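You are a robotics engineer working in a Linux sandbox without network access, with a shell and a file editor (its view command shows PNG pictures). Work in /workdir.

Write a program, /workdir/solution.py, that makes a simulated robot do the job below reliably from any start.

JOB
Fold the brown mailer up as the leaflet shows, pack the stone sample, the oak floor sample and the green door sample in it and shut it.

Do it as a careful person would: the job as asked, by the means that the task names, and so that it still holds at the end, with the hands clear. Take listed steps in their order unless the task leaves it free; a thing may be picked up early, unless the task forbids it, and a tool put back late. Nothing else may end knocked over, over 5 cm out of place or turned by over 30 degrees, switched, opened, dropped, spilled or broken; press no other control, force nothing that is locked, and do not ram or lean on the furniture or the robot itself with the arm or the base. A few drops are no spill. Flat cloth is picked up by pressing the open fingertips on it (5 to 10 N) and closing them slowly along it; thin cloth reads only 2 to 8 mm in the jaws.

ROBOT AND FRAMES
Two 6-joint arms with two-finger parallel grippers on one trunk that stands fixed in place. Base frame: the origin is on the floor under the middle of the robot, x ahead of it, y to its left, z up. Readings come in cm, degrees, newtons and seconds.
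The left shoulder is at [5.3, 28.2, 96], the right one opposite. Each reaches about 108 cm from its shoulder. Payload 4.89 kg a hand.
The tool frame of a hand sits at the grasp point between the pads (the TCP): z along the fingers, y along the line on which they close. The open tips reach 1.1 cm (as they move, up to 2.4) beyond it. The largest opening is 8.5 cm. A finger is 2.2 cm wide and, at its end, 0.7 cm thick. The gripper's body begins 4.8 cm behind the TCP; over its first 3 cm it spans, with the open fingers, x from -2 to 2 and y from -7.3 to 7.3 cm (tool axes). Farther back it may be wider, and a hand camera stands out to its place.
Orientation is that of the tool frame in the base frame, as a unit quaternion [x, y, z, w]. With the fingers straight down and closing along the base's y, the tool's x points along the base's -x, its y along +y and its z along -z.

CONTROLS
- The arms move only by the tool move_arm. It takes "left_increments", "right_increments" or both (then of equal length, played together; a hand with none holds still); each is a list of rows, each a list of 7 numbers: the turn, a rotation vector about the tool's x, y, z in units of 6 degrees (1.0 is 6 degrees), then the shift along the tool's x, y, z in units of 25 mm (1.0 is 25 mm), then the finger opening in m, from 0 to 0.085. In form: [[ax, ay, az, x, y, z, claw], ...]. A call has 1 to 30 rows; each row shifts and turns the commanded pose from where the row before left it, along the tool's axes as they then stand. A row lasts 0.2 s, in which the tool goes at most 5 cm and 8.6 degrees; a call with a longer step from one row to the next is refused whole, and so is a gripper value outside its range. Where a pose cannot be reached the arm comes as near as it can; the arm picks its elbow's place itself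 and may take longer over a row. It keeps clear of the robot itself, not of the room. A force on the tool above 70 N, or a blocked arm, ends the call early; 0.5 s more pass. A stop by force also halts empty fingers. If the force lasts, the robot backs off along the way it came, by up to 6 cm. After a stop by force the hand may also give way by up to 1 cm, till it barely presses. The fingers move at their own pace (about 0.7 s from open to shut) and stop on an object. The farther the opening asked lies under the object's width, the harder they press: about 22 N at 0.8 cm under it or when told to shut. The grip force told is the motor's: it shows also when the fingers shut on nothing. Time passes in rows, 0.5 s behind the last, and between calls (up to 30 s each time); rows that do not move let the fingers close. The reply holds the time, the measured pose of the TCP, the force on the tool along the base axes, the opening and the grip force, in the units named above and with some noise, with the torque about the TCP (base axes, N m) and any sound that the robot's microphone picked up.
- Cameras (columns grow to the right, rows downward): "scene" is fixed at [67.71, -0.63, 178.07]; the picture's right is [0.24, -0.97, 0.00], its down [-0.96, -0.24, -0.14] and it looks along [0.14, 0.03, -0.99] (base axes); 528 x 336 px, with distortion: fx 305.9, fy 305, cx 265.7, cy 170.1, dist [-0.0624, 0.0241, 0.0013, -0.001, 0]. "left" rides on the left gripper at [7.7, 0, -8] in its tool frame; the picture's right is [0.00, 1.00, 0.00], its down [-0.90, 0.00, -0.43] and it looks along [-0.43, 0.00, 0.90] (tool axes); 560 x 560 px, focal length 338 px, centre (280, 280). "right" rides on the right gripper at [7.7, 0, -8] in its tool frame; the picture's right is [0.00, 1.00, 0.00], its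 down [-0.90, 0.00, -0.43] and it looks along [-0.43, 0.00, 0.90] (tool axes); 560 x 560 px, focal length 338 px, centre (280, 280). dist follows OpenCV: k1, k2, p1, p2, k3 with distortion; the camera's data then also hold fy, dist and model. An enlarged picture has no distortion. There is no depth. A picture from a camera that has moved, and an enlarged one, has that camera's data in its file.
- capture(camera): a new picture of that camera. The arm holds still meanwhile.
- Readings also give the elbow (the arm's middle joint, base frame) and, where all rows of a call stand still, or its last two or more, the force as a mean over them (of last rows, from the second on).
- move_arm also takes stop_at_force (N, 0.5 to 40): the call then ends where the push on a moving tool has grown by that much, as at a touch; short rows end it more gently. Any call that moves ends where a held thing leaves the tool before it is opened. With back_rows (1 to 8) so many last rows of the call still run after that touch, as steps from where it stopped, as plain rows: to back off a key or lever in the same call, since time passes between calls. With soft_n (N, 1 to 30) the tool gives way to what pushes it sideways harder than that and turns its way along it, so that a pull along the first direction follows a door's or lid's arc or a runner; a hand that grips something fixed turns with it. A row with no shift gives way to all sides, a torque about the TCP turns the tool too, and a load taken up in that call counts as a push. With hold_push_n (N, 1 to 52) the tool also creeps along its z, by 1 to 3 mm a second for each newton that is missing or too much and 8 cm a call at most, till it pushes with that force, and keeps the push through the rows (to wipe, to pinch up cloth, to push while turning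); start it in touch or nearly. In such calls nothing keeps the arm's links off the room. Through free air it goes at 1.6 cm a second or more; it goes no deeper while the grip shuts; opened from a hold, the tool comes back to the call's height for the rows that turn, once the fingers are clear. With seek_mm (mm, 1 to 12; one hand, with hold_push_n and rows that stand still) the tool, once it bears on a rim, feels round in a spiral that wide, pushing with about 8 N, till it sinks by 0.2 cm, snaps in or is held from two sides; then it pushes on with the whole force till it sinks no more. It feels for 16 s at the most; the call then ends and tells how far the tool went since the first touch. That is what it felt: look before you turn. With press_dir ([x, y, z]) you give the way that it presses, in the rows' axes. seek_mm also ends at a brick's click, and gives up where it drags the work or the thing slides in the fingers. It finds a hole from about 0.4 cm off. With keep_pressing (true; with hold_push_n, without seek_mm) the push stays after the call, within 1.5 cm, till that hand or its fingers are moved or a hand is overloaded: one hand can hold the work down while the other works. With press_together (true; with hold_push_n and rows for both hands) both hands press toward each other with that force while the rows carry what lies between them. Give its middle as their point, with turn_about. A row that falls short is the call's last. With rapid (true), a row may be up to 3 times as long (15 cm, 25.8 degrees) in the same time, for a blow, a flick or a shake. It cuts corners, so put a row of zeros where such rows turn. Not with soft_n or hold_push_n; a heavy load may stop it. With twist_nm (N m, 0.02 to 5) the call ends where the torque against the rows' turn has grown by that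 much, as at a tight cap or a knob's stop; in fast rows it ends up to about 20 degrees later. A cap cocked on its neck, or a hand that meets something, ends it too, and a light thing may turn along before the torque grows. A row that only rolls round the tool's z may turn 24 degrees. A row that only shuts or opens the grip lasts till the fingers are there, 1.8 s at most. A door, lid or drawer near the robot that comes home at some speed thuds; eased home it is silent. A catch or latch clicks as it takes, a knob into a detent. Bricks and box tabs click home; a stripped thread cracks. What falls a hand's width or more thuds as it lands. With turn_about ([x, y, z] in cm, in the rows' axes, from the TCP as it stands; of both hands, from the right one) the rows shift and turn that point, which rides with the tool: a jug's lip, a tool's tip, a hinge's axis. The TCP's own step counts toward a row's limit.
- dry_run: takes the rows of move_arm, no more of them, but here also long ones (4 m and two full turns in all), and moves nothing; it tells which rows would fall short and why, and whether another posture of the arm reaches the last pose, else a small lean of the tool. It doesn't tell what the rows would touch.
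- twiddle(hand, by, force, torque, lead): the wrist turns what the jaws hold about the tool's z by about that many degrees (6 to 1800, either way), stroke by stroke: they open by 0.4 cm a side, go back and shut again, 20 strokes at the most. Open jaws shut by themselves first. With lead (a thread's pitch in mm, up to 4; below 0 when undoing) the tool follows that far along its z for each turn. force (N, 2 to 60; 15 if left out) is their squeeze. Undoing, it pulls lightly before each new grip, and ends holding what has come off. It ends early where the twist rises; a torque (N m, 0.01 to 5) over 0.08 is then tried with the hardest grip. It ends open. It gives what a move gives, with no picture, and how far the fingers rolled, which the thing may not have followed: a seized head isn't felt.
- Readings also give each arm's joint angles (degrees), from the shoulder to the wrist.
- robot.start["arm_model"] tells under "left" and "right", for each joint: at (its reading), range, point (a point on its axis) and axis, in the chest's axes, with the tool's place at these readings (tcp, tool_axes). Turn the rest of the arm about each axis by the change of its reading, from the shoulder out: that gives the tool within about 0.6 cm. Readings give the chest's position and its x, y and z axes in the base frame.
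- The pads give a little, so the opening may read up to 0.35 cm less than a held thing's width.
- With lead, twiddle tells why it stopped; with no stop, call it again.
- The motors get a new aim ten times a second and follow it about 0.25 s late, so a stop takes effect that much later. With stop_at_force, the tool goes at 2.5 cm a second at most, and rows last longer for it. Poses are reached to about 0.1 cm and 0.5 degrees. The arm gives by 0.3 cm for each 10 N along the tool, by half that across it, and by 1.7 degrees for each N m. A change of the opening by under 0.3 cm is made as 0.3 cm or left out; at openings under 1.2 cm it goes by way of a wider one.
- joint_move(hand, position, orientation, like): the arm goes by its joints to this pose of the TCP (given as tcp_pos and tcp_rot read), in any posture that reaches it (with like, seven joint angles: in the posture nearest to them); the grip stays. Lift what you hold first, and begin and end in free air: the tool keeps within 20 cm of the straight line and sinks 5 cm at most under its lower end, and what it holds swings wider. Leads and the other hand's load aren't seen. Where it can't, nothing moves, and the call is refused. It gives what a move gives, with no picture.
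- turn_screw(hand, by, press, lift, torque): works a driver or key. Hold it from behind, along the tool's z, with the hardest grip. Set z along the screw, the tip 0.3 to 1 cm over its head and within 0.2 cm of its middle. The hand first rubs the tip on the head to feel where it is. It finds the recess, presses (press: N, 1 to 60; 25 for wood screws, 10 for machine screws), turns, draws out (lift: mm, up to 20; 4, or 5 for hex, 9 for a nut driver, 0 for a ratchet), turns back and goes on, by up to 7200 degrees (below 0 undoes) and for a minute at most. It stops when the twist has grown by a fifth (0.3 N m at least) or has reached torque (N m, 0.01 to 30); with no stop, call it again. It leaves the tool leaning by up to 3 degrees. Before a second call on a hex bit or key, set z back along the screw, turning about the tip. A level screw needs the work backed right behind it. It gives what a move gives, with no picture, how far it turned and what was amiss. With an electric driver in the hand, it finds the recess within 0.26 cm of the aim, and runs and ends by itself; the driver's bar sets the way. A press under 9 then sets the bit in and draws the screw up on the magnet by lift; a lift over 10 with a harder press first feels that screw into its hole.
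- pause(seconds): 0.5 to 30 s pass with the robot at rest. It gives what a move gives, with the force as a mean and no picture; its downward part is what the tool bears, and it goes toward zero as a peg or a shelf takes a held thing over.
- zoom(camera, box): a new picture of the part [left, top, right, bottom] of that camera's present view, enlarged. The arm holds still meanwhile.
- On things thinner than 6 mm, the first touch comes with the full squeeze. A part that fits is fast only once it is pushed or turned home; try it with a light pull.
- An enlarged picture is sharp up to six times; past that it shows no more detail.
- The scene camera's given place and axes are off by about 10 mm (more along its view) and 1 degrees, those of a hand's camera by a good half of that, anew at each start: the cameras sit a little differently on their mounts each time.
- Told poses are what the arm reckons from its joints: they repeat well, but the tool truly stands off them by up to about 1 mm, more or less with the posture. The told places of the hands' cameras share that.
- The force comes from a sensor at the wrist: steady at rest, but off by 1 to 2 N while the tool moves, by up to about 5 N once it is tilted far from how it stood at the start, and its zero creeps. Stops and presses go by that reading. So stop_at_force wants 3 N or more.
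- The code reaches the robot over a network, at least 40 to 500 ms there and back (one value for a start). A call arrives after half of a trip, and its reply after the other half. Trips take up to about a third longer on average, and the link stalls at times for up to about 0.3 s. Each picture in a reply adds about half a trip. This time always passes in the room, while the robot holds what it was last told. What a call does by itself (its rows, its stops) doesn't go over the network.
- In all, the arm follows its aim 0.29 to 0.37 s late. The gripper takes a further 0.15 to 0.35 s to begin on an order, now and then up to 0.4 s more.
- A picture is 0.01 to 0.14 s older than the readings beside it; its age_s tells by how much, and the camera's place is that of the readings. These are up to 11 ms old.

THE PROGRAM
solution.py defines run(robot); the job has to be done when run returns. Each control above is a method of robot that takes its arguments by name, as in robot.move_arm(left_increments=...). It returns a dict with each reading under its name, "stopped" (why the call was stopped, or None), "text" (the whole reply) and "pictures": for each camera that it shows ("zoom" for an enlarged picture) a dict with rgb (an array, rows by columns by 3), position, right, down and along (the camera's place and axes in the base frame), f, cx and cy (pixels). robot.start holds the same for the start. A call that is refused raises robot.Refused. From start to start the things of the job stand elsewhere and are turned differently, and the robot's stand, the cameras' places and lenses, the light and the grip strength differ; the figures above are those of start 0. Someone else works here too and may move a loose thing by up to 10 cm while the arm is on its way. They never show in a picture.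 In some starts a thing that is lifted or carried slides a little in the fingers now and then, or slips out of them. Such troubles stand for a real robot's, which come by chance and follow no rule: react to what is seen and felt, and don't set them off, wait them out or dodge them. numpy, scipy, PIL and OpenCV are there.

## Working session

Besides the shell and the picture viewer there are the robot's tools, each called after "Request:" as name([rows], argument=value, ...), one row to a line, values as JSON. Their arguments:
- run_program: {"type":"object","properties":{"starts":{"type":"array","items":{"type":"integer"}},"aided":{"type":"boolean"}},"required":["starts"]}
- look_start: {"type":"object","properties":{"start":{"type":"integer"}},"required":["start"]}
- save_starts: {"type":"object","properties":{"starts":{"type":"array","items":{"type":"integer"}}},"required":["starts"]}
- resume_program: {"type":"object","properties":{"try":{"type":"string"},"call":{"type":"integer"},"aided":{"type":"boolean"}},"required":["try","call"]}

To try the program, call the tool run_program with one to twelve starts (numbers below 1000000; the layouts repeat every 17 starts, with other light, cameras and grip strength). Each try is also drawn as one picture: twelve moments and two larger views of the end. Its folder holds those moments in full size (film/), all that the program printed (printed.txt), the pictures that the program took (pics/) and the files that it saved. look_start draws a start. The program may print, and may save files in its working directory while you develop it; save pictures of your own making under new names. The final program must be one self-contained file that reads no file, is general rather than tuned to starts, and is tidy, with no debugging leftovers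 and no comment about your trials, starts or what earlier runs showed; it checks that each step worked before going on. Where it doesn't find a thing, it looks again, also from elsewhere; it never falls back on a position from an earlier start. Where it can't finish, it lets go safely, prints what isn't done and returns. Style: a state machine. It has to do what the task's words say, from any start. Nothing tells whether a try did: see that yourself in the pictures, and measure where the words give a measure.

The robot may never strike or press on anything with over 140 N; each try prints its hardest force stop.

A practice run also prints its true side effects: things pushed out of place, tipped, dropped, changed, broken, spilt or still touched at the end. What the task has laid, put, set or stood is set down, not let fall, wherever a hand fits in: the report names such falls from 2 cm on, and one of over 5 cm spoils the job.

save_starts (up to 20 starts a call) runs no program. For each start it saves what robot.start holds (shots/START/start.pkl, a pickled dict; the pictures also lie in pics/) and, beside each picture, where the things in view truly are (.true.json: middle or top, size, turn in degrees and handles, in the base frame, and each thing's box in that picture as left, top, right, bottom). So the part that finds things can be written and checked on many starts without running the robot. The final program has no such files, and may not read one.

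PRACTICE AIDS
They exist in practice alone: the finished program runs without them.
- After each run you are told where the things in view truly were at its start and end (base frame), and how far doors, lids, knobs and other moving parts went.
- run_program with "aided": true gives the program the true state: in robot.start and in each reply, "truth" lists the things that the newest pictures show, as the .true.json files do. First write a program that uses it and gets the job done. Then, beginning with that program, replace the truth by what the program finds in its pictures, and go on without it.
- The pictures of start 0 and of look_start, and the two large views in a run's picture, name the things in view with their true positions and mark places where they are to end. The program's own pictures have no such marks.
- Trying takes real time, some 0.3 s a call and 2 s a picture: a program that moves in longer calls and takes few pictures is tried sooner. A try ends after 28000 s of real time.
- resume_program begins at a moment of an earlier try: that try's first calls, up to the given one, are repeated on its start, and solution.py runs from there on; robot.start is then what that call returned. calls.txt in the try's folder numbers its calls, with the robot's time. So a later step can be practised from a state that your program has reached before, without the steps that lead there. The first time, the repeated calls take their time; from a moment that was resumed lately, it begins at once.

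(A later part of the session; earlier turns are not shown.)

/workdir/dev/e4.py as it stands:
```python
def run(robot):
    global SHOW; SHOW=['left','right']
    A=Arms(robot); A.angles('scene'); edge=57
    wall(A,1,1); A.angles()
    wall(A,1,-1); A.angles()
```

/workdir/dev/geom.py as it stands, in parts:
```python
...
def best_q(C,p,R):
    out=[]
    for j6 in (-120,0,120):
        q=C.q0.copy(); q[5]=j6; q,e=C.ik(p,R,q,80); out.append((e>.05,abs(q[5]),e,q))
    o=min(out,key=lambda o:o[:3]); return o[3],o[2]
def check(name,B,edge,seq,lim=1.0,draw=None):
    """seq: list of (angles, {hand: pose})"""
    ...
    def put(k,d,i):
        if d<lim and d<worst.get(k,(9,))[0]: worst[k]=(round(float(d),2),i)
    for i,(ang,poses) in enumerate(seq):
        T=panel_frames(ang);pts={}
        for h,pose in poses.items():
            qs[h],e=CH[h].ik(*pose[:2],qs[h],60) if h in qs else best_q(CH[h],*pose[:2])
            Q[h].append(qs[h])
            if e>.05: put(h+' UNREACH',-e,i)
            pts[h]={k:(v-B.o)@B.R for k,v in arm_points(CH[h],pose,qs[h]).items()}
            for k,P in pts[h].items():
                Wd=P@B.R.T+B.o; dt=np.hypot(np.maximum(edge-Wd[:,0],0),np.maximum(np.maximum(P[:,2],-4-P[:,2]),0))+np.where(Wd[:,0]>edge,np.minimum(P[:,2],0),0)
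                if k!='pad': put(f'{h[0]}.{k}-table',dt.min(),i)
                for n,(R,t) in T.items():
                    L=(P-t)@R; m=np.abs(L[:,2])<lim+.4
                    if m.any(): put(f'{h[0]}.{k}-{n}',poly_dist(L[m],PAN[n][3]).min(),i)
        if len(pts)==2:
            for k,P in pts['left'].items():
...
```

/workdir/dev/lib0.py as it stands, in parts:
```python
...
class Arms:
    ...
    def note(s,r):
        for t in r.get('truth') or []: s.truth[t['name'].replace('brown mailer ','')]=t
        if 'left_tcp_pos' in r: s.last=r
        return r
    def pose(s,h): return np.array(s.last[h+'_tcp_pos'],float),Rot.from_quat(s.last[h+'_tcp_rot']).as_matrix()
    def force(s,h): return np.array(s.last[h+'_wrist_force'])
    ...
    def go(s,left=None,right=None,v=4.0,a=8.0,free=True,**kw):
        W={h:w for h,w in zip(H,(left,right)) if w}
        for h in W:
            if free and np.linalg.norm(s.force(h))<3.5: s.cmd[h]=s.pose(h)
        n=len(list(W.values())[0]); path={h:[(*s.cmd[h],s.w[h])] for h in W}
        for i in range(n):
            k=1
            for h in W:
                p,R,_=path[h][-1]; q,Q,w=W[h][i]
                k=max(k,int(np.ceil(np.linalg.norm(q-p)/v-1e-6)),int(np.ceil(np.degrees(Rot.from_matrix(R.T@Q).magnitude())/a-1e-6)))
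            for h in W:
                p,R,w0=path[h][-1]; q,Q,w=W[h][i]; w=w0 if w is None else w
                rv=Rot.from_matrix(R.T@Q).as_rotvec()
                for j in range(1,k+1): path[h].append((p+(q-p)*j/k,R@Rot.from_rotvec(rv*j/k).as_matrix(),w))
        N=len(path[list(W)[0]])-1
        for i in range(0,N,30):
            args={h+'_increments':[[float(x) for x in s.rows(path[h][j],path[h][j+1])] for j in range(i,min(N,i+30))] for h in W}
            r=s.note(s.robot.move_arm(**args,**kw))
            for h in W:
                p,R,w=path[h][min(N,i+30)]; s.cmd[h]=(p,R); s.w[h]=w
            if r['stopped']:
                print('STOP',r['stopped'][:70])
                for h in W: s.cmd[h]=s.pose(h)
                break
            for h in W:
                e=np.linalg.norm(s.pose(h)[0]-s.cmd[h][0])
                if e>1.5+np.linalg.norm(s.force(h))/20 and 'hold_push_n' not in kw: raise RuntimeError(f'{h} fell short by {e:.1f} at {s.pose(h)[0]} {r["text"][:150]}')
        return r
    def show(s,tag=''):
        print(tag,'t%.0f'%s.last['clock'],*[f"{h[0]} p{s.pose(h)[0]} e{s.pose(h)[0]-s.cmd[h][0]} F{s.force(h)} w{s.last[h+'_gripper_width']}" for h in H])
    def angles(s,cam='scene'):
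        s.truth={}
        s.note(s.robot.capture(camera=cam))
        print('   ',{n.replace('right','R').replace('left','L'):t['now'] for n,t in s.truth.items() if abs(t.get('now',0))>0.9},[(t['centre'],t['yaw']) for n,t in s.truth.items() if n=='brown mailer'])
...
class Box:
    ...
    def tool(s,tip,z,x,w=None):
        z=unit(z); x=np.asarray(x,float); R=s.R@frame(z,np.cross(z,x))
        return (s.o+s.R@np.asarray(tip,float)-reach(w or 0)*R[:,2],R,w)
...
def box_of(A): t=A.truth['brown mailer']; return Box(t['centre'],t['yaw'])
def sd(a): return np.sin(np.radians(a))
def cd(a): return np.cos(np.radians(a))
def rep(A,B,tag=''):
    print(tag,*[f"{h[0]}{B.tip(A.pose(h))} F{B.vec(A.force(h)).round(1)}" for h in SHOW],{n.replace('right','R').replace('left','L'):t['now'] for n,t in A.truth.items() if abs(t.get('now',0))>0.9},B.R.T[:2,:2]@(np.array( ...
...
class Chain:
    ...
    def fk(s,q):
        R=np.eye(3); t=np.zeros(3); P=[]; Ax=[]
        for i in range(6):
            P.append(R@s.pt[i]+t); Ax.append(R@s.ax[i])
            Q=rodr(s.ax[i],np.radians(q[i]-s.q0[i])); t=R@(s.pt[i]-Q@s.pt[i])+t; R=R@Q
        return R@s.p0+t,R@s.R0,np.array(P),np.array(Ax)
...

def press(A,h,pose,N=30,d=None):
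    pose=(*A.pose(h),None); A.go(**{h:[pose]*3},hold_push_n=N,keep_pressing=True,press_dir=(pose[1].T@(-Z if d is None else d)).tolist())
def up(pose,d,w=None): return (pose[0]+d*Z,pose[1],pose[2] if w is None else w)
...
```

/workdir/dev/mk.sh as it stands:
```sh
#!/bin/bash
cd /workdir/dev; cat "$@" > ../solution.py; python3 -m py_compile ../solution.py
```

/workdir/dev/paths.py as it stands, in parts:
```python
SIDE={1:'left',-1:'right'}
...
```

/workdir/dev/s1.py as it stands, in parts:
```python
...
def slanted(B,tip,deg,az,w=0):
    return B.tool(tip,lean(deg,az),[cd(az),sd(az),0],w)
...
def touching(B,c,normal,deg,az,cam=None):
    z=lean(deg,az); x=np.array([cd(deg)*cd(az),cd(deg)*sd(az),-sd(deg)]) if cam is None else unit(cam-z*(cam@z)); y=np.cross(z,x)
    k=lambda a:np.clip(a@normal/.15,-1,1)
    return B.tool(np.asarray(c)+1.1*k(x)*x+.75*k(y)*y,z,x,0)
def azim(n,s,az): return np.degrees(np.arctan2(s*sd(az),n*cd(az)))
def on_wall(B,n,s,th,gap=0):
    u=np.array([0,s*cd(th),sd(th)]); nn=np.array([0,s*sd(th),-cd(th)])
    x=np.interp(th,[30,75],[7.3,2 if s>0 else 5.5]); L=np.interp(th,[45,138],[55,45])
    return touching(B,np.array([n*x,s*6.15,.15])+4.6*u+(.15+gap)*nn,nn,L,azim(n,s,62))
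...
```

View /tmp/a.png

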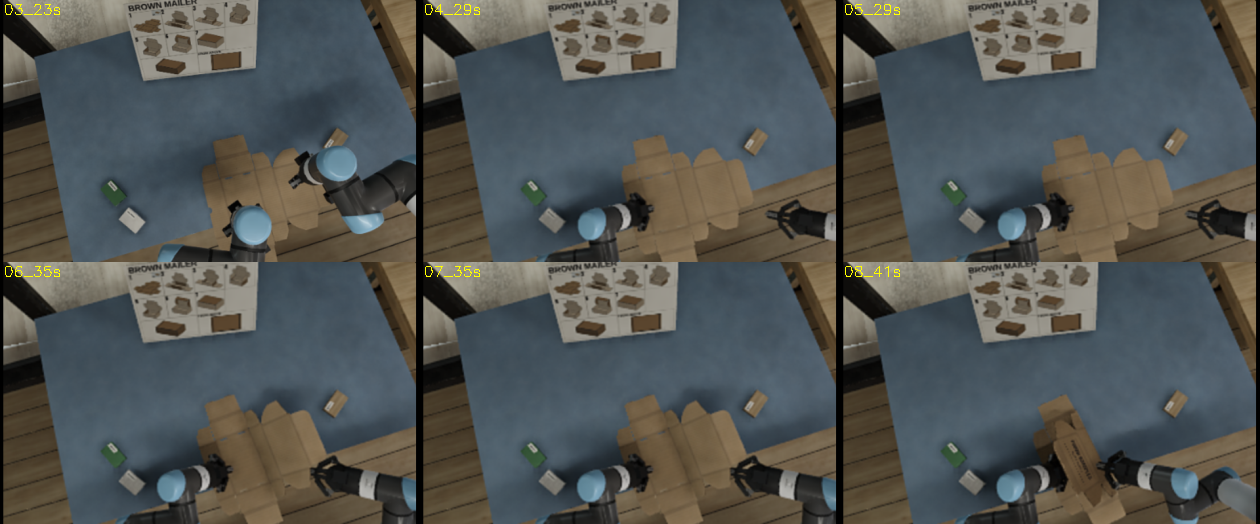

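```bash
cd /workdir; for r in 012 013 014; do echo == $r; cut -c1-170 runs/${r}_start1/printed.txt | tail -22; done
```

```text
== 012
 r[  2.87 -13.36   0.12] F[-0.1 -9.   4.4] {} [0.01 0.22]
 r[  2.89 -13.3    0.11] F[  0.6 -11.8   5.5] {} [-0.03  0.32]
 r[  2.9  -13.28   0.11] F[ -0.1 -12.8   5.8] {} [-0.03  0.32]
lift r[  2.95 -12.31   3.27] F[  0.6 -13.3   1.5] {'front wall': 29.9} [-0.06  0.41]
  back r[  2.93 -14.43   3.13] F[-0.1  0.4 -0.4] {'front wall': 9.2} [-0.06  0.41]
60 r[ -3.96 -10.73   2.33] F[ 1.  -5.5 -1.3] {'front wall': 23.7} [-0.4   2.98]
  back r[ -4.04 -14.44   2.29] F[-0.1  0.2  0. ] {'front wall': 10.2} [-0.4   2.98]
90 r[-3.95 -7.4   2.45] F[-0.  -0.8 -0.3] {'front wall': 10.3} [-0.4   2.98]
  back r[ -4.03 -14.51   2.52] F[ 0.1  0.  -0.3] {'front wall': 10.3} [-0.4   2.98]
90 r[-4.09 -7.39  2.47] F[-0.2 -0.3  0. ] {'front wall': 10.3} [-0.4   2.98]
  back r[ -3.91 -14.47   2.47] F[ 0.2 -0.4 -0.3] {'front wall': 10.3} [-0.4   2.98]
110 r[-4.02 -5.94  3.96] F[ 0.3 -0.3  0.2] {'front wall': 10.3} [-0.36  2.89]
  back r[ -4.03 -14.05   6.99] F[-0.2  0.2 -0.3] {'front wall': 10.3} [-0.36  2.89]
130 r[-3.95 -4.84  3.27] F[-0.2 -0.4 -0.2] {'front wall': 10.3} [-0.36  2.89]
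  back r[ -4.05 -13.99   6.95] F[-0.   0.5  0. ] {'front wall': 10.3} [-0.36  2.89]
150 r[-3.98 -3.85  2.22] F[ 0.2 -0.9  0.1] {'front wall': 10.3} [-0.36  2.89]
  back r[ -4.1  -14.     7.04] F[ 0.3 -0.5  0.2] {'front wall': 10.3} [-0.36  2.89]
165 r[-3.95 -3.44  1.33] F[ 0.2 -0.2  0.1] {'front wall': 10.3} [-0.36  2.89]
  back r[ -3.98 -13.97   6.98] F[-0.5  0.1  0. ] {'front wall': 10.3} [-0.36  2.89]
178 r[-4.09 -3.23  0.47] F[1.1 0.4 2.3] {'front wall': 10.0} [-0.36  2.89]
  back r[ -3.95 -14.03   6.9 ] F[-0.7  0.   0.1] {'front wall': 10.0} [-0.36  2.89]
    {'front wall': 10.0} [([79.0, -3.7, 74.2], -106.0)]
== 013
    {} [([76.2, -2.9, 74.1], -113.0)]
STOP stopped in row 7 (right hand): the force on the tool changed by as muc
lift r[ 2.91 -9.67  5.82] F[ 1.4 -7.8  6.6] {'front wall': 64.0} [-0.06  0.41]
  back r[  2.93 -14.44   5.73] F[ 0.2  0.2 -0.2] {'front wall': 29.2} [-0.06  0.41]
75 r[-4.02 -9.22  2.48] F[-1.7 -5.3  1.2] {'front wall': 65.7} [-0.17  0.91]
  back r[ -3.99 -14.53   2.41] F[-0.1  0.4 -0.4] {'front wall': 31.9} [-0.17  0.91]
90 r[-4.08 -7.53  2.61] F[-1.6 -3.9  1.2] {'front wall': 82.0} [-0.17  0.91]
  back r[ -4.03 -14.52   2.69] F[-0.2 -0.2  0. ] {'front wall': 39.4} [-0.17  0.91]
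90 r[-4.02 -7.47  2.64] F[-0.8 -3.6  1.7] {'front wall': 82.1} [-0.17  0.91]
  back r[ -3.99 -14.46   2.65] F[ 0.8  0.4 -0.4] {'front wall': 41.5} [-0.17  0.91]
110 r[-4.02 -6.14  4.07] F[ 0.5 -4.8  2.1] {'front wall': 97.2} [-0.17  0.91]
  back r[ -4.   -14.01   6.97] F[-0.3  0.3 -0.2] {'front wall': 48.2} [-0.17  0.91]
130 r[-3.99 -4.81  3.58] F[-1.1 -3.4  4.1] {'front wall': 118.4} [-0.17  0.91]
  back r[ -4.02 -14.04   6.98] F[-0.5  0.1  0.3] {'front wall': 59.5} [-0.17  0.91]
150 r[-4.07 -3.94  2.73] F[-0.3 -5.2  8.8] {'R front ear': -1.8, 'front wall': 137.1, 'L front ear': -2.7} [-0.17  0.91]
  back r[ -3.97 -13.94   7.04] F[-0.3 -0.  -0.6] {'R front ear': -1.1, 'front wall': 70.1, 'L front ear': -1.1} [-0.17  0.91]
165 r[-4.1  -3.77  2.47] F[  5.  -15.1  23.5] {'R front ear': -7.8, 'front wall': 141.9, 'L front ear': -8.5} [-0.21  1.  ]
  back r[ -4.06 -13.96   7.01] F[-0.3  0.5 -0.2] {'front wall': 76.6} [-0.21  1.  ]
178 r[-4.02 -3.76  2.32] F[  9.3 -20.6  38. ] {'R front ear': -10.9, 'front wall': 143.8, 'L front ear': -11.6} [-0.21  1.  ]
  back r[ -4.   -14.02   6.97] F[ 0.1  0.1 -0.3] {'R front ear': -4.0, 'front wall': 80.5, 'L front ear': -4.2} [-0.21  1.  ]
    {'front wall': 80.5, 'L front ear': -4.2, 'R front ear': -4.0} [([77.2, -3.1, 74.2], -111.0)]
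== 014
 r[ -4.32 -14.85   6.99] F[ 0.1  0.1 -0.3] {'front wall': 80.5, 'L front ear': -4.2, 'R front ear': -4.0} [0. 0.]
0.006185054779052734
 r[-3.01 -4.51  2.92] F[ 0.4 -7.5  3.1] {'front wall': 138.2, 'L front ear': -5.0, 'R front ear': -4.9} [0. 0.]
10 r[-3.01 -4.44  2.92] F[ 0.5 -6.1  2.7] {'front wall': 138.8, 'L front ear': -6.8, 'R front ear': -6.8} [0. 0.]
 back r[ -2.98 -12.03   6.93] F[ 0.1  0.  -0.2] {'front wall': 80.5, 'L front ear': -4.7, 'R front ear': -4.5} [0. 0.]
21.677369117736816
 r[-3.04 -4.41  2.99] F[ 0.8 -6.9  2.8] {'front wall': 138.0, 'L front ear': -5.1, 'R front ear': -5.0} [0. 0.]
30 r[-3.02 -4.32  2.99] F[ 0.8 -4.7  2.5] {'front wall': 138.1, 'L front ear': -6.2, 'R front ear': -6.1} [0.06 0.13]
 back r[ -2.96 -12.01   7.02] F[-0.3  0.2  0.2] {'front wall': 80.5, 'L front ear': -4.8, 'R front ear': -4.6} [0.06 0.13]
68.86492490768433
 10 s later r[ -2.96 -11.98   7.  ] F[-0.1  0.4  0.3] {'front wall': 80.5, 'L front ear': -4.8, 'R front ear': -4.6} [0.06 0.13]
 r[ 9.42 -8.19  3.02] F[-0.1 -0.9 -0.1] {'front wall': 83.2, 'L front ear': -4.8, 'R front ear': -2.1} [0. 0.]
 r[ 7.28 -5.03  3.08] F[ 1.9 -0.5  0.4] {'front wall': 89.2, 'L front ear': -4.8, 'R front ear': 110.1} [-0.04  0.09]
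4 r[ 6.89 -5.54  2.93] F[ 0.8 -0.2  0.1] {'front wall': 82.9, 'L front ear': -4.8, 'R front ear': 133.1} [-0.04  0.09]
2.5 r[ 6.84 -6.02  3.  ] F[-0.6  0.4  0.4] {'front wall': 83.2, 'L front ear': -4.8, 'R front ear': 154.9} [-0.04  0.09]
1.3 r[ 6.72 -6.45  3.02] F[0.8 1.7 0.1] {'front wall': 82.3, 'L front ear': -4.8, 'R front ear': 172.0} [-0.04  0.09]
0.7 r[ 6.53 -6.59  2.98] F[-4.2  5.4  0. ] {'front wall': 85.7, 'L front ear': -4.8, 'R front ear': 172.0} [-0.12 -0.26]
0.99 8.3
 r[ 7.63 -4.89  9.02] F[ 0.  -0.4 -0.3] {'front wall': 80.8, 'L front ear': -4.8, 'R front ear': 97.6} [-0.12 -0.26]
 r[ 7.62 -4.9   9.  ] F[-0.1 -0.4 -0.4] {'front wall': 80.8, 'L front ear': -4.8, 'R front ear': 97.6} [-0.12 -0.26]
108.85333013534546
```

```bash
cd /workdir
python3 - <<'E'
s=open('dev/lib0.py').read()
s=s.replace("if e>1.5+np.linalg.norm(s.force(h))/20 and","if e>(1.5 if free else 3.5)+np.linalg.norm(s.force(h))/20 and")
s=s.replace("def press(A,h,pose,N=30,d=None):","def press(A,h,pose,N=30,d=None,rows=3):").replace("A.go(**{h:[pose]*3},hold_push_n=N,keep","A.go(**{h:[pose]*rows},free=False,hold_push_n=N,keep").replace("pose=(*A.pose(h),None); A.go","pose=(*A.cmd[h],None); A.go")
s+='''
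def back_off(A,h,d):
    A.go(**{h:[(A.cmd[h][0]+d,A.cmd[h][1],None)]},free=False); A.cmd[h]=A.pose(h)
'''
open('dev/lib0.py','w').write(s)
s=open('dev/s1.py').read()
s=s[:s.index('def on_wall')]
s+='''def on_wall(B,n,s,th,gap=0,x=None,r=None,L=None,az=None):
    u=np.array([0,s*cd(th),sd(th)]); nn=np.array([0,s*sd(th),-cd(th)])
    x=x or np.interp(th,[60,110],[7.9,2.5 if s>0 else 5]); L=L or np.interp(th,[50,100,136],[68,55,42]); r=r or np.interp(th,[90,130],[4.5,5.2])
    return touching(B,np.array([n*x,s*6.15,.15])+r*u+(.15+gap)*nn,nn,L,azim(n,s,az or 62))
def on_wing(B,n,th,gap=0): return on_wall(B,n,1,th,gap,11.4,13.3,65,np.interp(th,[0,70],[40,60]))
def wall_hold(B,n,s,z):
    return slanted(B,[n*1,-4.5,z+.65],36,-90) if s>0 else slanted(B,[0,2.8,z+.4],20,-90-n*25)
def hook_way(B,n,s):
    if s>0:
        p=on_wing(B,n,0,.8); q=(p[0]+B.R@[n*5,2,0],p[1],0)
        return [up(q,8),q,p],[on_wing(B,n,t) for t in range(0,91,15)]
    p=on_wall(B,n,s,0,.8); q=(p[0]+B.R@[n*1.5,-4.5,0],p[1],0)
    return [up(q,8),q,p],[on_wall(B,n,s,t) for t in range(0,46,15)]
def wall(A,n,s):
    B=box_of(A); hp,hh=SIDE[-n*s],SIDE[n*s]
    under,lift=hook_way(B,n,s)
    A.go(**{hh:[wall_hold(B,n,s,12),wall_hold(B,n,s,.7)],hp:[up(under[0],2),under[0]]})
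    press(A,hh,None,35)
    A.go(**{hp:under[1:]},v=3); rep(A,B,'under')
    A.go(**{hp:lift},v=2); rep(A,B,'lift')
    if s>0:
        A.note(A.robot.pause(seconds=1.5))
        A.go(**{hp:[on_wing(B,n,60),on_wing(B,n,30,1)]},v=3); rep(A,B,'off')
        A.go(**{hp:[on_wall(B,n,s,40,1,r=9),on_wall(B,n,s,45)]},v=2); rep(A,B,'again')
    for ths in ((60,75,90),(105,120,132)):
        A.go(**{hp:[on_wall(B,n,s,t) for t in ths]},v=1.5); rep(A,B,ths[-1])
    for k in range(3):
        press(A,hp,None,20,-B.R@[0,s*sd(138),-cd(138)],8); rep(A,B,'set')
    A.angles()
    A.go(**{hp:[on_wall(B,n,s,t,g) for t,g in ((120,0),(90,0),(70,3))]},v=2,free=False); rep(A,B,'off')
    back_off(A,hh,9*Z)
    A.go(**{hp:[slanted(B,[n*5,s*20,10],25,azim(n,s,75))]})
'''
open('dev/s1.py','w').write(s)
E
cat > /tmp/c1.py <<'E'
for f in ('lib0','geom','paths','s1'): exec(open(f'/workdir/dev/{f}.py').read())
for edge,y in ((56,0),(56,6),(67,6)):
    B=Box([edge+5.5,y],180); print('== edge',edge,y)
    for s,nm,hp,hh,a0 in ((1,'back','right','left',{}),(-1,'front','left','right',{'back':80})):
        u,l=hook_way(B,1,s); hd=wall_hold(B,1,s,.3)
        check(nm+' hook',B,edge,[(a0,{hp:p}) for p in u]+[({**a0,nm:15*i},{hp:p}) for i,p in enumerate(l)],lim=1)
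        if y: check(nm,B,edge,[({**a0,nm:t},{hp:on_wall(B,1,s,t),hh:hd}) for t in range(45,141,10)],lim=.6)
E
python3 /tmp/c1.py
```

```text
== edge 56 0
back hook {'right UNREACH': (-2.61, 1), 'r.pad-wing1': (-0.14, 4), 'r.link-wing1': (-0.14, 3)}
     right elbow>=142 J4 225..273 J5 33..42 J6 -45..-32
front hook {'l.pad-front': (-0.14, 4), 'l.pad-fear1': (0.0, 3), 'l.link-front': (0.29, 2), 'l.link-fear1': (0.18, 2)}
     left elbow>=131 J4 223..240 J5 25..31 J6 -58..-42
== edge 56 6
back hook {'right UNREACH': (-3.92, 1), 'r.pad-wing1': (-0.14, 4), 'r.link-wing1': (-0.14, 3)}
     right elbow>=136 J4 231..273 J5 41..53 J6 -32..-20
back {'r.pad-back': (-0.04, 8), 'r.link-wing1': (0.39, 0), 'r.body-wing1': (-0.1, 0), 'l.pad-base': (0.0, 0), 'l.pad-front': (0.56, 0), 'r.pad-lid': (0.02, 9), 'l.body-lid': (-0.11, 9), 'l.body-tuck': (-0.13, 9)}
     left elbow>=113 J4 152..152 J5 54..54 J6 -87..-87
     right elbow>=115 J4 190..241 J5 38..62 J6 -35..-31
front hook {'l.pad-front': (-0.14, 4), 'l.pad-fear1': (0.0, 3), 'l.link-front': (0.29, 2), 'l.link-fear1': (0.18, 2)}
     left elbow>=136 J4 198..227 J5 22..25 J6 -82..-58
front {'l.pad-front': (-0.04, 8), 'r.pad-base': (0.02, 0), 'r.wrist-tuck': (0.21, 9), 'r.link-front': (0.47, 9), 'L.pad-R.link': (0.53, 9), 'L.link-R.link': (-0.18, 9)}
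     left elbow>=129 J4 190..224 J5 25..56 J6 -58..-48
     right elbow>=64 J4 101..101 J5 101..101 J6 149..149
== edge 67 6
back hook {'r.pad-wing1': (-0.14, 4), 'r.link-wing1': (-0.14, 3)}
     right elbow>=121 J4 216..259 J5 41..54 J6 -32..-20
back {'r.pad-back': (-0.04, 8), 'r.link-wing1': (0.39, 0), 'r.body-wing1': (-0.1, 0), 'l.pad-base': (0.0, 0), 'l.pad-front': (0.56, 0), 'r.pad-lid': (0.02, 9), 'l.body-lid': (-0.11, 9), 'l.body-tuck': (-0.13, 9)}
     left elbow>=93 J4 141..141 J5 54..54 J6 -87..-87
     right elbow>=98 J4 178..224 J5 38..61 J6 -38..-32
front hook {'l.pad-front': (-0.14, 4), 'l.pad-fear1': (0.0, 3), 'l.link-front': (0.29, 2), 'l.link-fear1': (0.18, 2)}
     left elbow>=119 J4 197..215 J5 24..27 J6 -66..-51
front {'l.pad-front': (-0.04, 8), 'r.pad-base': (0.02, 0), 'r.wrist-tuck': (0.07, 9), 'r.link-front': (0.47, 9), 'L.pad-R.link': (0.53, 9), 'L.link-R.link': (-0.18, 9)}
     left elbow>=112 J4 179..212 J5 27..55 J6 -52..-50
     right elbow>=35 J4 87..87 J5 102..102 J6 145..145
```

```bash
cd /workdir; python3 - <<'E'
s=open('dev/s1.py').read()
s=s.replace("return on_wall(B,n,1,th,gap,11.4,13.3,65,np.interp(th,[0,70],[40,60]))","return on_wall(B,n,1,th,gap,11.7,13.3,60,55)")
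s=s.replace("q=(p[0]+B.R@[n*5,2,0],p[1],0)","q=(p[0]+B.R@[n*3.5,4,0],p[1],0)")
s=s.replace("slanted(B,[0,2.8,z+.4],20,-90-n*25)","slanted(B,[-n*2.5,3.2,z+.4],22,-90)").replace("2.5 if s>0 else 5]","2.5 if s>0 else 5.5]")
open('dev/s1.py','w').write(s)
E
sed -i 's/((56,0),(56,6),(67,6))/((56,0),(67,0))/; s/if y: check/check/' /tmp/c1.py; python3 /tmp/c1.py;  dev/mk.sh lib0.py paths.py s1.py e4.py
```

```text
== edge 56 0
back hook {'r.pad-wing1': (-0.15, 4), 'r.link-wing1': (-0.04, 6)}
     right elbow>=144 J4 205..234 J5 30..48 J6 -83..-31
back {'r.pad-back': (-0.04, 8), 'r.link-wing1': (0.39, 0), 'r.body-wing1': (-0.1, 0), 'l.pad-base': (0.0, 0), 'l.pad-front': (0.56, 0), 'r.pad-lid': (0.02, 9), 'l.body-lid': (-0.11, 9), 'l.body-tuck': (-0.13, 9)}
     left elbow>=109 J4 155..155 J5 54..54 J6 -79..-79
     right elbow>=120 J4 190..236 J5 31..59 J6 -43..-41
front hook {'l.pad-front': (-0.14, 4), 'l.pad-fear1': (0.0, 3), 'l.link-front': (0.29, 2), 'l.link-fear1': (0.18, 2)}
     left elbow>=131 J4 223..240 J5 25..31 J6 -58..-42
front {'l.pad-front': (-0.04, 8), 'r.pad-base': (-0.01, 9), 'r.wrist-tuck': (-0.08, 9)}
     left elbow>=125 J4 193..236 J5 31..59 J6 -42..-41
     right elbow>=75 J4 113..113 J5 109..109 J6 122..122
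== edge 67 0
back hook {'r.pad-wing1': (-0.15, 4), 'r.link-wing1': (-0.04, 6)}
     right elbow>=128 J4 203..219 J5 33..47 J6 -65..-32
back {'r.pad-back': (-0.04, 8), 'r.link-wing1': (0.39, 0), 'r.body-wing1': (-0.1, 0), 'l.pad-base': (0.0, 0), 'l.pad-front': (0.56, 0), 'r.pad-lid': (0.02, 9), 'l.body-lid': (-0.11, 9), 'l.body-tuck': (-0.13, 9)}
     left elbow>=90 J4 143..143 J5 54..54 J6 -81..-81
     right elbow>=103 J4 177..220 J5 32..58 J6 -44..-40
front hook {'l.pad-front': (-0.14, 4), 'l.pad-fear1': (0.0, 3), 'l.link-front': (0.29, 2), 'l.link-fear1': (0.18, 2)}
     left elbow>=115 J4 211..223 J5 28..32 J6 -51..-40
front {'l.pad-front': (-0.04, 8), 'r.pad-base': (-0.01, 9), 'r.wrist-tuck': (-0.13, 0)}
     left elbow>=108 J4 181..220 J5 32..58 J6 -44..-40
     right elbow>=51 J4 103..103 J5 110..110 J6 118..118
```

Request:
resume_program(try="018_start14", call=12, aided=true)

```text
start 14: the program crashed; ended at 27 s after 2 calls; force stops 0; side effects: none; picture: runs/022_start14/film.png
truly, at the start (base frame, cm): brown mailer middle [88.9, 8.2, 74.1], turned 101.0 degrees; stone sample middle [67.0, 38.3, 74.9], turned 35.0 degrees; brown mailer inside top [88.5, 8.1, 74.3], turned 101.0 degrees; oak floor sample middle [72.9, -37.1, 74.8], turned 125.0 degrees; green door sample middle [77.8, 42.3, 74.8], turned 27.0 degrees; brown mailer left lid wing middle [72.9, -6.3, 74.1], turned to 0.0 degrees (shut 90.0, open 0.0); brown mailer tuck flap middle [62.2, 2.8, 74.1], turned to -0.0 degrees (shut 90.0, open 0.0); brown mailer lid middle [70.8, 4.5, 74.1], turned to -0.0 degrees (shut 90.0, open 0.0); brown mailer right lid wing middle [68.6, 15.3, 74.1], turned to 0.0 degrees (shut 90.0, open 0.0); brown mailer left back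 ear middle [82.3, -5.7, 74.1], turned to 0.0 degrees (shut 90.0, open 0.0); brown mailer right back ear middle [77.5, 18.3, 74.1], turned to 0.0 degrees (shut 90.0, open 0.0); brown mailer right inner wall middle [85.0, 27.7, 74.1], turned to 0.0 degrees (shut 90.0, open 0.0); brown mailer right wall top middle [85.7, 24.3, 74.1], turned to 0.0 degrees (shut 90.0, open 0.0); brown mailer right outer wall middle [86.3, 20.9, 74.1], turned to 0.0 degrees (shut 90.0, open 0.0); brown mailer back wall middle [79.8, 6.3, 74.1], turned to -0.0 degrees (shut 90.0, open 0.0); brown mailer left inner wall middle [92.8, -11.4, 74.1], turned to 0.0 degrees (shut 90.0, open 0.0)
truly, at the end (base frame, cm): brown mailer middle [62.2, 0.2, 74.2], turned 177.0 degrees; stone sample middle [67.0, 38.3, 74.9], turned 35.0 degrees; brown mailer inside top [62.2, -0.2, 74.3], turned 177.0 degrees; oak floor sample middle [72.9, -37.1, 74.8], turned 125.0 degrees; green door sample middle [77.8, 42.3, 74.8], turned 27.0 degrees; brown mailer right lid wing middle [50.3, -17.8, 74.2], turned to 0.1 degrees (shut 90.0, open 0.0); brown mailer front wall middle [62.6, 9.5, 74.2], turned to 0.1 degrees (shut 90.0, open 0.0); brown mailer tuck flap middle [60.9, -27.0, 74.2], turned to 0.0 degrees (shut 90.0, open 0.0); brown mailer right front ear middle [50.4, 10.0, 74.2], turned to 0.0 degrees (shut 90.0, open 0.0); brown mailer right back ear middle [49.5, -8.3, 74.2], turned to 0.1 degrees (shut 90.0, open 0.0); brown mailer lid middle [61.3, -18.2, 74.2], turned to -0.0 degrees (shut 90.0, open 0.0); brown mailer right outer wall middle [49.2, 0.9, 74.1], turned to -0.3 degrees (shut 90.0, open 0.0); brown mailer left front ear middle [74.9, 8.8, 74.2], turned to 0.1 degrees (shut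 90.0, open 0.0); brown mailer back wall middle [61.7, -9.1, 74.2], turned to -0.0 degrees (shut 90.0, open 0.0); brown mailer left outer wall middle [75.2, -0.4, 74.2], turned to 0.0 degrees (shut 90.0, open 0.0); brown mailer right wall top middle [45.7, 1.0, 74.1], turned to 0.0 degrees (shut 90.0, open 0.0)
truly, parts that move: brown mailer left lid wing turns from 90 (shut) to 0 (open) degrees: 0 at the start, 0 to 0.1 on the way, 0.1 at the end; brown mailer tuck flap turns from 90 (shut) to 0 (open) degrees: -0 at the start, -0 to -0 on the way, 0 at the end; brown mailer lid turns from 90 (shut) to 0 (open) degrees: -0 at the start, -0 to -0 on the way, -0 at the end; brown mailer right lid wing turns from 90 (shut) to 0 (open) degrees: 0 at the start, 0 to 0.1 on the way, 0.1 at the end; brown mailer left back ear turns from 90 (shut) to 0 (open) degrees: 0 at the start, 0 to 0.1 on the way, 0.1 at the end; brown mailer right back ear turns from 90 (shut) to 0 (open) degrees: 0 at the start, 0 to 0.1 on the way, 0.1 at the end; brown mailer right inner wall turns from 90 (shut) to 0 (open) degrees: 0 at the start, 0 to 0 on the way, 0 at the end; brown mailer right wall top turns from 90 (shut) to 0 (open) degrees: 0 at the start, 0 to 0 on the way, 0 at the end
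    {} [([62.2, 0.2, 74.2], 177.0)]
Traceback (most recent call last):
  File "solution.py", line 195, in run
    wall(A,1,1); A.angles()
    ~~~~^^^^^^^
  File "solution.py", line 176, in wall
    A.go(**{hh:[wall_hold(B,n,s,12),wall_hold(B,n,s,.7)],hp:[up(under[0],2),under[0]]})
    ~~~~^^^^^^^^^^^^^^^^^^^^^^^^^^^^^^^^^^^^^^^^^^^^^^^^^^^^^^^^^^^^^^^^^^^^^^^^^^^^^^^
  File "solution.py", line 50, in go
    if e>(1.5 if free else 3.5)+np.linalg.norm(s.force(h))/20 and 'hold_push_n' not in kw: raise RuntimeError(f'{h} fell short by {e:.1f} at {s.pose(h)[0]} {r["text"][:150]}')
                                                                                           ^^^^^^^^^^^^^^^^^^^^^^^^^^^^^^^^^^^^^^^^^^^^^^^^^^^^^^^^^^^^^^^^^^^^^^^^^^^^^^^^^^^^
RuntimeError: left fell short by 11.5 at [61.32  5.97 88.75] clock: 26.7
left_tcp_pos: [61.32, 5.97, 88.75]
left_tcp_rot: [0.648, 0.702, -0.217, 0.201]
left_wrist_force: [1.7, 0.9, -1.7]
left_torque: [-0.23, 0.2
```

```bash
cd /workdir; python3 - <<'E'
s=open('dev/lib0.py').read()
s=s.replace("""raise RuntimeError(f'{h} fell short by {e:.1f} at {s.pose(h)[0]} {r["text"][:150]}')""","""short(s,r)""")
s+='''
def short(A,r):
    A.show('SHORT'); print({k:v for k,v in r.items() if 'joint' in k or not any(t in k for t in ('left_','right_','chest','truth','text','pictures','clock'))}); raise SystemExit
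'''
open('dev/lib0.py','w').write(s)
E
dev/mk.sh lib0.py paths.py s1.py e4.py
```

```text
(no output)
```

Request:
resume_program(try="018_start14", call=12, aided=true)

```text
start 14: the program ran to its end; ended at 27 s after 2 calls; force stops 0; side effects: none; picture: runs/023_start14/film.png
truly, at the start (base frame, cm): brown mailer middle [88.9, 8.2, 74.1], turned 101.0 degrees; stone sample middle [67.0, 38.3, 74.9], turned 35.0 degrees; brown mailer inside top [88.5, 8.1, 74.3], turned 101.0 degrees; oak floor sample middle [72.9, -37.1, 74.8], turned 125.0 degrees; green door sample middle [77.8, 42.3, 74.8], turned 27.0 degrees; brown mailer left lid wing middle [72.9, -6.3, 74.1], turned to 0.0 degrees (shut 90.0, open 0.0); brown mailer tuck flap middle [62.2, 2.8, 74.1], turned to -0.0 degrees (shut 90.0, open 0.0); brown mailer lid middle [70.8, 4.5, 74.1], turned to -0.0 degrees (shut 90.0, open 0.0); brown mailer right lid wing middle [68.6, 15.3, 74.1], turned to 0.0 degrees (shut 90.0, open 0.0); brown mailer left back ear middle [82.3, -5.7, 74.1], turned to 0.0 degrees (shut 90.0, open 0.0); brown mailer right back ear middle [77.5, 18.3, 74.1], turned to 0.0 degrees (shut 90.0, open 0.0); brown mailer right inner wall middle [85.0, 27.7, 74.1], turned to 0.0 degrees (shut 90.0, open 0.0); brown mailer right wall top middle [85.7, 24.3, 74.1], turned to 0.0 degrees (shut 90.0, open 0.0); brown mailer right outer wall middle [86.3, 20.9, 74.1], turned to 0.0 degrees (shut 90.0, open 0.0); brown mailer back wall middle [79.8, 6.3, 74.1], turned to -0.0 degrees (shut 90.0, open 0.0); brown mailer left inner wall middle [92.8, -11.4, 74.1], turned to 0.0 degrees (shut 90.0, open 0.0)
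truly, at the end (base frame, cm): brown mailer middle [62.2, 0.2, 74.2], turned 177.0 degrees; stone sample middle [67.0, 38.3, 74.9], turned 35.0 degrees; brown mailer inside top [62.2, -0.2, 74.3], turned 177.0 degrees; oak floor sample middle [72.9, -37.1, 74.8], turned 125.0 degrees; green door sample middle [77.8, 42.3, 74.8], turned 27.0 degrees; brown mailer right lid wing middle [50.3, -17.8, 74.2], turned to 0.1 degrees (shut 90.0, open 0.0); brown mailer front wall middle [62.6, 9.5, 74.2], turned to 0.1 degrees (shut 90.0, open 0.0); brown mailer tuck flap middle [60.9, -27.0, 74.2], turned to 0.0 degrees (shut 90.0, open 0.0); brown mailer right front ear middle [50.4, 10.0, 74.2], turned to 0.0 degrees (shut 90.0, open 0.0); brown mailer right back ear middle [49.5, -8.3, 74.2], turned to 0.1 degrees (shut 90.0, open 0.0); brown mailer lid middle [61.3, -18.2, 74.2], turned to -0.0 degrees (shut 90.0, open 0.0); brown mailer right outer wall middle [49.2, 0.9, 74.1], turned to -0.3 degrees (shut 90.0, open 0.0); brown mailer left front ear middle [74.9, 8.8, 74.2], turned to 0.1 degrees (shut 90.0, open 0.0); brown mailer back wall middle [61.7, -9.1, 74.2], turned to -0.0 degrees (shut 90.0, open 0.0); brown mailer left outer wall middle [75.2, -0.4, 74.2], turned to 0.0 degrees (shut 90.0, open 0.0); brown mailer right wall top middle [45.7, 1.0, 74.1], turned to 0.0 degrees (shut 90.0, open 0.0)
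truly, parts that move: brown mailer left lid wing turns from 90 (shut) to 0 (open) degrees: 0 at the start, 0 to 0.1 on the way, 0.1 at the end; brown mailer tuck flap turns from 90 (shut) to 0 (open) degrees: -0 at the start, -0 to -0 on the way, 0 at the end; brown mailer lid turns from 90 (shut) to 0 (open) degrees: -0 at the start, -0 to -0 on the way, -0 at the end; brown mailer right lid wing turns from 90 (shut) to 0 (open) degrees: 0 at the start, 0 to 0.1 on the way, 0.1 at the end; brown mailer left back ear turns from 90 (shut) to 0 (open) degrees: 0 at the start, 0 to 0.1 on the way, 0.1 at the end; brown mailer right back ear turns from 90 (shut) to 0 (open) degrees: 0 at the start, 0 to 0.1 on the way, 0.1 at the end; brown mailer right inner wall turns from 90 (shut) to 0 (open) degrees: 0 at the start, 0 to 0 on the way, 0 at the end; brown mailer right wall top turns from 90 (shut) to 0 (open) degrees: 0 at the start, 0 to 0 on the way, 0 at the end
    {} [([62.2, 0.2, 74.2], 177.0)]
SHORT t27 l p[61.27  5.91 88.76] e[-0.24 -0.19 11.54] F[ 2.1  0.9 -1.9] w0.0 r p[ 46.1  -23.86  84.23] e[1.88 0.57 2.83] F[-1.9  1.9  1.6] w0.0
{'stopped': None, 'left_joint angles': [9.1, 26.6, 0.0, 105.7, 138.8, 56.1, -74.4], 'right_joint angles': [-22.8, 28.8, 0.0, 159.4, 210.5, 38.7, -60.6], 'right hand out of reach, approached as far as the arm can': "row 14 (row 14: the arm would meet the robot's body; short by 0.5 cm and 1.0 degrees)", "left joints allow a turn about the tool's z of": [100.0, -250.0], "right joints allow a turn about the tool's z of": [230.0, -110.0]}
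```

```bash
cd /workdir; cat > /tmp/c2.py <<'E'
for f in ('lib0','geom','paths','s1'): exec(open(f'/workdir/dev/{f}.py').read())
def show(tag,h,j):
    C=CH[h]; p,R,P,Ax=C.fk(j); print(tag,j.round(0),'base',P[1].round(0),'elb',P[2].round(0),'P3',P[3].round(0),'P4',P[4].round(0),'wc',(p-24.2*R[:,2]).round(0))
show('a','right',np.array([-22.8,28.8,159.4,210.5,38.7,-60.6]))
B=Box([62.2,.2],177)
for tag,h,P in (('b','right',slanted(B,[16.9,11.3,8.35],65,18)),('d','left',slanted(B,[17,-10.6,8.1],65,-18)),('c','left',Box([70.2,.8],96).tool([2.6,31.7,11.3],[0,-cd(15),-sd(15)],[0,sd(15),-cd(15)]))):
    show(tag,h,best_q(CH[h],*P[:2])[0])
for y in (0,6):
  B=Box([61.5,y],180)
  for P in hook_way(B,1,1)[0]: show('hook%d'%y,'right',best_q(CH['right'],*P[:2])[0])
E
python3 /tmp/c2.py
```

```text
a [-23.  29. 159. 210.  39. -61.] base [ 11. -29.  96.] elb [ 25. -49. 133.] P3 [ 20. -47.  94.] P4 [ 25. -35.  94.] wc [ 33. -39.  98.]
b [ 32.  52. 144. 261. 106.   7.] base [ -1. -30.  96.] elb [ 34. -24. 122.] P3 [ 25. -30.  85.] P4 [ 18. -19.  85.] wc [ 22. -16.  94.]
d [ 23.  55. 147. 267.  91.   1.] base [ 1. 29. 96.] elb [ 38.  28. 121.] P3 [24. 34. 84.] P4 [19. 22. 84.] wc [23. 20. 93.]
c [ 64.  50. 124. 226. 155.  35.] base [-6. 36. 96.] elb [ 20.  12. 123.] P3 [22.  9. 84.] P4 [10.  3. 84.] wc [13. -3. 92.]
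hook0 [-32.  38. 161. 205.  30. -83.] base [ 13. -30.  96.] elb [ 29. -55. 129.] P3 [ 18. -48.  92.] P4 [ 24. -38.  92.] wc [ 33. -43.  94.]
hook0 [-32.  64. 156. 225.  30. -83.] base [ 13. -30.  96.] elb [ 39. -61. 115.] P3 [ 18. -48.  84.] P4 [ 24. -38.  84.] wc [ 33. -43.  86.]
hook0 [-20.  63. 147. 234.  33. -62.] base [ 11. -29.  96.] elb [ 42. -54. 115.] P3 [ 23. -48.  81.] P4 [ 28. -36.  81.] wc [ 36. -39.  86.]
hook6 [-18.  48. 157. 232.  34. -59.] base [ 10. -29.  96.] elb [ 36. -51. 124.] P3 [ 20. -46.  89.] P4 [ 24. -34.  89.] wc [ 33. -37.  94.]
hook6 [-18.  69. 150. 246.  34. -59.] base [ 10. -29.  96.] elb [ 44. -54. 111.] P3 [ 20. -46.  81.] P4 [ 24. -34.  81.] wc [ 33. -37.  86.]
hook6 [ -8.  64. 142. 245.  40. -44.] base [  8. -28.  96.] elb [ 44. -47. 114.] P3 [ 27. -44.  79.] P4 [ 29. -32.  79.] wc [ 36. -33.  86.]
```

```bash
cd /workdir
python3 - <<'E'
s=open('dev/s1.py').read()
s=s.replace("""        p=on_wing(B,n,0,.8); q=(p[0]+B.R@[n*3.5,4,0],p[1],0)
        return [up(q,8),q,p]""","""        p=on_wing(B,n,0,.8); q=slanted(B,[n*15,24.5,-2],40,azim(n,1,65))
        return [up(q,7),q,p]""")
s=s.replace("hp:[up(under[0],2),under[0]]","hp:[up(under[0],1),under[0]]")
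open('dev/s1.py','w').write(s)
s=open('dev/geom.py').read()
s=s.replace("            pts[h]={k:(v-B.o)","""            P=CH[h].fk(qs[h])[2]; put(h+' BODY',min(max(P[4][0]-27,84-P[4][2]),155-qs[h][2]),i)
            pts[h]={k:(v-B.o)""")
open('dev/geom.py','w').write(s)
E
sed -i 's/((56,0),(67,0))/((56,0),(56,4))/' /tmp/c1.py; python3 /tmp/c1.py | grep -A1 -E "==|hook";  dev/mk.sh lib0.py paths.py s1.py e4.py
```

```text
== edge 56 0
back hook {'r.pad-wing1': (-0.15, 4), 'r.link-wing1': (-0.04, 6)}
     right elbow>=144 J4 171..234 J5 33..50 J6 -84..-31
--
front hook {'l.pad-front': (-0.14, 4), 'l.pad-fear1': (0.0, 3), 'l.link-front': (0.29, 2), 'l.link-fear1': (0.18, 2)}
     left elbow>=131 J4 223..240 J5 25..31 J6 -58..-42
--
== edge 56 4
back hook {'r.pad-wing1': (-0.15, 4), 'r.link-wing1': (-0.04, 6)}
     right elbow>=140 J4 179..242 J5 37..53 J6 -75..-25
--
front hook {'l.pad-front': (-0.14, 4), 'l.pad-fear1': (0.0, 3), 'l.link-front': (0.29, 2), 'l.link-fear1': (0.18, 2)}
     left elbow>=135 J4 208..232 J5 23..27 J6 -73..-52
```

Request:
resume_program(try="018_start14", call=12, aided=true)

```text
start 14: the program ran to its end; ended at 56 s after 17 calls; force stops 0; side effects: none; picture: runs/024_start14/film.png
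truly, at the start (base frame, cm): brown mailer middle [88.9, 8.2, 74.1], turned 101.0 degrees; stone sample middle [67.0, 38.3, 74.9], turned 35.0 degrees; brown mailer inside top [88.5, 8.1, 74.3], turned 101.0 degrees; oak floor sample middle [72.9, -37.1, 74.8], turned 125.0 degrees; green door sample middle [77.8, 42.3, 74.8], turned 27.0 degrees; brown mailer left lid wing middle [72.9, -6.3, 74.1], turned to 0.0 degrees (shut 90.0, open 0.0); brown mailer tuck flap middle [62.2, 2.8, 74.1], turned to -0.0 degrees (shut 90.0, open 0.0); brown mailer lid middle [70.8, 4.5, 74.1], turned to -0.0 degrees (shut 90.0, open 0.0); brown mailer right lid wing middle [68.6, 15.3, 74.1], turned to 0.0 degrees (shut 90.0, open 0.0); brown mailer left back ear middle [82.3, -5.7, 74.1], turned to 0.0 degrees (shut 90.0, open 0.0); brown mailer right back ear middle [77.5, 18.3, 74.1], turned to 0.0 degrees (shut 90.0, open 0.0); brown mailer right inner wall middle [85.0, 27.7, 74.1], turned to 0.0 degrees (shut 90.0, open 0.0); brown mailer right wall top middle [85.7, 24.3, 74.1], turned to 0.0 degrees (shut 90.0, open 0.0); brown mailer right outer wall middle [86.3, 20.9, 74.1], turned to 0.0 degrees (shut 90.0, open 0.0); brown mailer back wall middle [79.8, 6.3, 74.1], turned to -0.0 degrees (shut 90.0, open 0.0); brown mailer left inner wall middle [92.8, -11.4, 74.1], turned to 0.0 degrees (shut 90.0, open 0.0)
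truly, at the end (base frame, cm): brown mailer middle [62.6, 0.6, 74.1], turned 177.0 degrees; stone sample middle [67.0, 38.3, 74.9], turned 35.0 degrees; brown mailer inside top [62.6, 0.2, 74.3], turned 177.0 degrees; oak floor sample middle [72.9, -37.1, 74.8], turned 125.0 degrees; green door sample middle [77.8, 42.3, 74.8], turned 27.0 degrees; brown mailer front wall middle [63.1, 9.8, 74.2], turned to 1.3 degrees (shut 90.0, open 0.0); brown mailer right lid wing middle [51.0, -9.0, 85.7], turned to -9.7 degrees (shut 90.0, open 0.0); brown mailer lid middle [62.0, -9.3, 85.7], turned to -16.6 degrees (shut 90.0, open 0.0); brown mailer tuck flap middle [61.8, -13.1, 93.6], turned to 0.0 degrees (shut 90.0, open 0.0); brown mailer back wall middle [62.2, -6.1, 77.3], turned to 80.4 degrees (shut 90.0, open 0.0); brown mailer right front ear middle [50.9, 10.4, 74.2], turned to 0.0 degrees (shut 90.0, open 0.0); brown mailer right back ear middle [50.0, -6.0, 77.0], turned to -13.3 degrees (shut 90.0, open 0.0); brown mailer right outer wall middle [49.6, 1.3, 74.1], turned to -0.4 degrees (shut 90.0, open 0.0); brown mailer left front ear middle [75.4, 9.0, 74.2], turned to 0.1 degrees (shut 90.0, open 0.0); brown mailer left outer wall middle [75.6, -0.2, 74.2], turned to 0.1 degrees (shut 90.0, open 0.0); brown mailer right wall top middle [46.2, 1.5, 74.1], turned to 0.0 degrees (shut 90.0, open 0.0)
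truly, parts that move: brown mailer left lid wing turns from 90 (shut) to 0 (open) degrees: 0 at the start, 0 to 0.1 on the way, 0.1 at the end; brown mailer tuck flap turns from 90 (shut) to 0 (open) degrees: -0 at the start, -0 to -0 on the way, 0 at the end; brown mailer lid turns from 90 (shut) to 0 (open) degrees: -0 at the start, -20.8 to 8.2 on the way, -16.6 at the end; brown mailer right lid wing turns from 90 (shut) to 0 (open) degrees: 0 at the start, -9.7 to 8 on the way, -9.7 at the end; brown mailer left back ear turns from 90 (shut) to 0 (open) degrees: 0 at the start, -32.6 to 0.1 on the way, -32.6 at the end; brown mailer right back ear turns from 90 (shut) to 0 (open) degrees: 0 at the start, -32.6 to 0.1 on the way, -13.3 at the end; brown mailer right inner wall turns from 90 (shut) to 0 (open) degrees: 0 at the start, 0 to 0 on the way, 0 at the end; brown mailer right wall top turns from 90 (shut) to 0 (open) degrees: 0 at the start, 0 to 0 on the way, 0 at the end
    {} [([62.2, 0.2, 74.2], 177.0)]
under l[ 1.02 -4.45  0.95] F[ 8.2 -2.4 35.8] r[12.1  19.9  -1.85] F[ 2.  -2.6  1.6] {'lid': 1.1, 'back wall': 1.9, 'R lid wing': 3.2} [0. 0.]
lift l[ 0.98 -4.46  0.95] F[ 7.2 -0.6 33.5] r[11.54  7.14 12.44] F[ 2.1 -0.8  1.3] {'lid': 8.2, 'front wall': 1.7, 'back wall': 83.4, 'R lid wing': 8.0} [-0.1  -0.01]
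off l[ 0.95 -4.47  0.95] F[ 6.4 -1.2 33.8] r[11.34 19.12  4.79] F[ 2.4 -2.7  2. ] {'front wall': 1.6, 'back wall': 37.3, 'R lid wing': 1.4} [-0.1  -0.01]
again l[ 0.7  -4.71  0.94] F[-0.6 -7.4 33.9] r[ 7.62 10.79  2.72] F[10.4 19.8 18.7] {'lid': -4.8, 'front wall': 1.4, 'back wall': 40.8} [-0.19 -0.21]
90 l[ 0.61 -4.81  0.93] F[-4.4 -7.9 33.6] r[4.26 7.13 3.6 ] F[4.7 0.5 0.4] {'lid': -16.5, 'front wall': 1.4, 'back wall': 83.4, 'R lid wing': -9.7} [-0.38 -0.32]
132 l[ 0.61 -4.8   0.93] F[-3.9 -7.9 34. ] r[1.77 3.2  3.97] F[0.6 0.7 2. ] {'lid': -14.5, 'front wall': 1.4, 'back wall': 128.6, 'R lid wing': -9.7} [-0.38 -0.32]
set l[ 0.61 -4.8   0.93] F[-4.2 -8.5 33.6] r[1.78 2.37 3.14] F[ 1.8  8.7 12.9] {'lid': -14.5, 'front wall': 1.4, 'back wall': 143.5, 'R lid wing': -9.7, 'R back ear': -18.1} [-0.38 -0.32]
set l[ 0.62 -4.81  0.93] F[-4.2 -9.  33.4] r[1.78 2.19 2.95] F[ 3.5 12.8 14.2] {'lid': -19.5, 'front wall': 1.4, 'back wall': 147.2, 'R lid wing': -9.7, 'R back ear': -28.0} [-0.38 -0.32]
set l[ 0.62 -4.82  0.93] F[-4.2 -9.2 33.3] r[1.78 2.14 2.9 ] F[ 3.6 12.8 14.1] {'lid': -20.8, 'front wall': 1.4, 'back wall': 148.2, 'L back ear': -32.4, 'R lid wing': -9.7, 'R back ear': -32.4} [-0.38 -0.42]
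    {'back wall': 148.2, 'front wall': 1.4, 'lid': -20.8, 'R back ear': -32.6, 'R lid wing': -9.7, 'L back ear': -32.6} [([62.6, 0.6, 74.1], 177.0)]
off l[ 0.62 -4.81  0.93] F[-3.2 -9.4 34.5] r[6.34 9.84 0.65] F[ 2.2 -2.9  1.2] {'back wall': 80.5, 'front wall': 1.4, 'lid': -16.6, 'R back ear': -13.3, 'R lid wing': -9.7, 'L back ear': -32.6} [-0.38 -0.42]
SHORT t56 l p[61.49  6.04 84.16] e[ 0.02 -0.03 -0.03] F[ 1.9  1.2 -2.1] w0.0 r p[ 56.07 -18.96  84.44] e[ 0.21  1.48 -1.66] F[0.  1.6 0.2] w0.0
{'stopped': None, 'left_joint angles': [8.2, 31.9, 0.0, 105.9, 141.4, 53.9, -83.6], 'right_joint angles': [-0.1, 18.4, 0.0, 124.7, 151.2, 66.2, -70.8], "right joints allow a turn about the tool's z of": [240.0, -100.0]}
```

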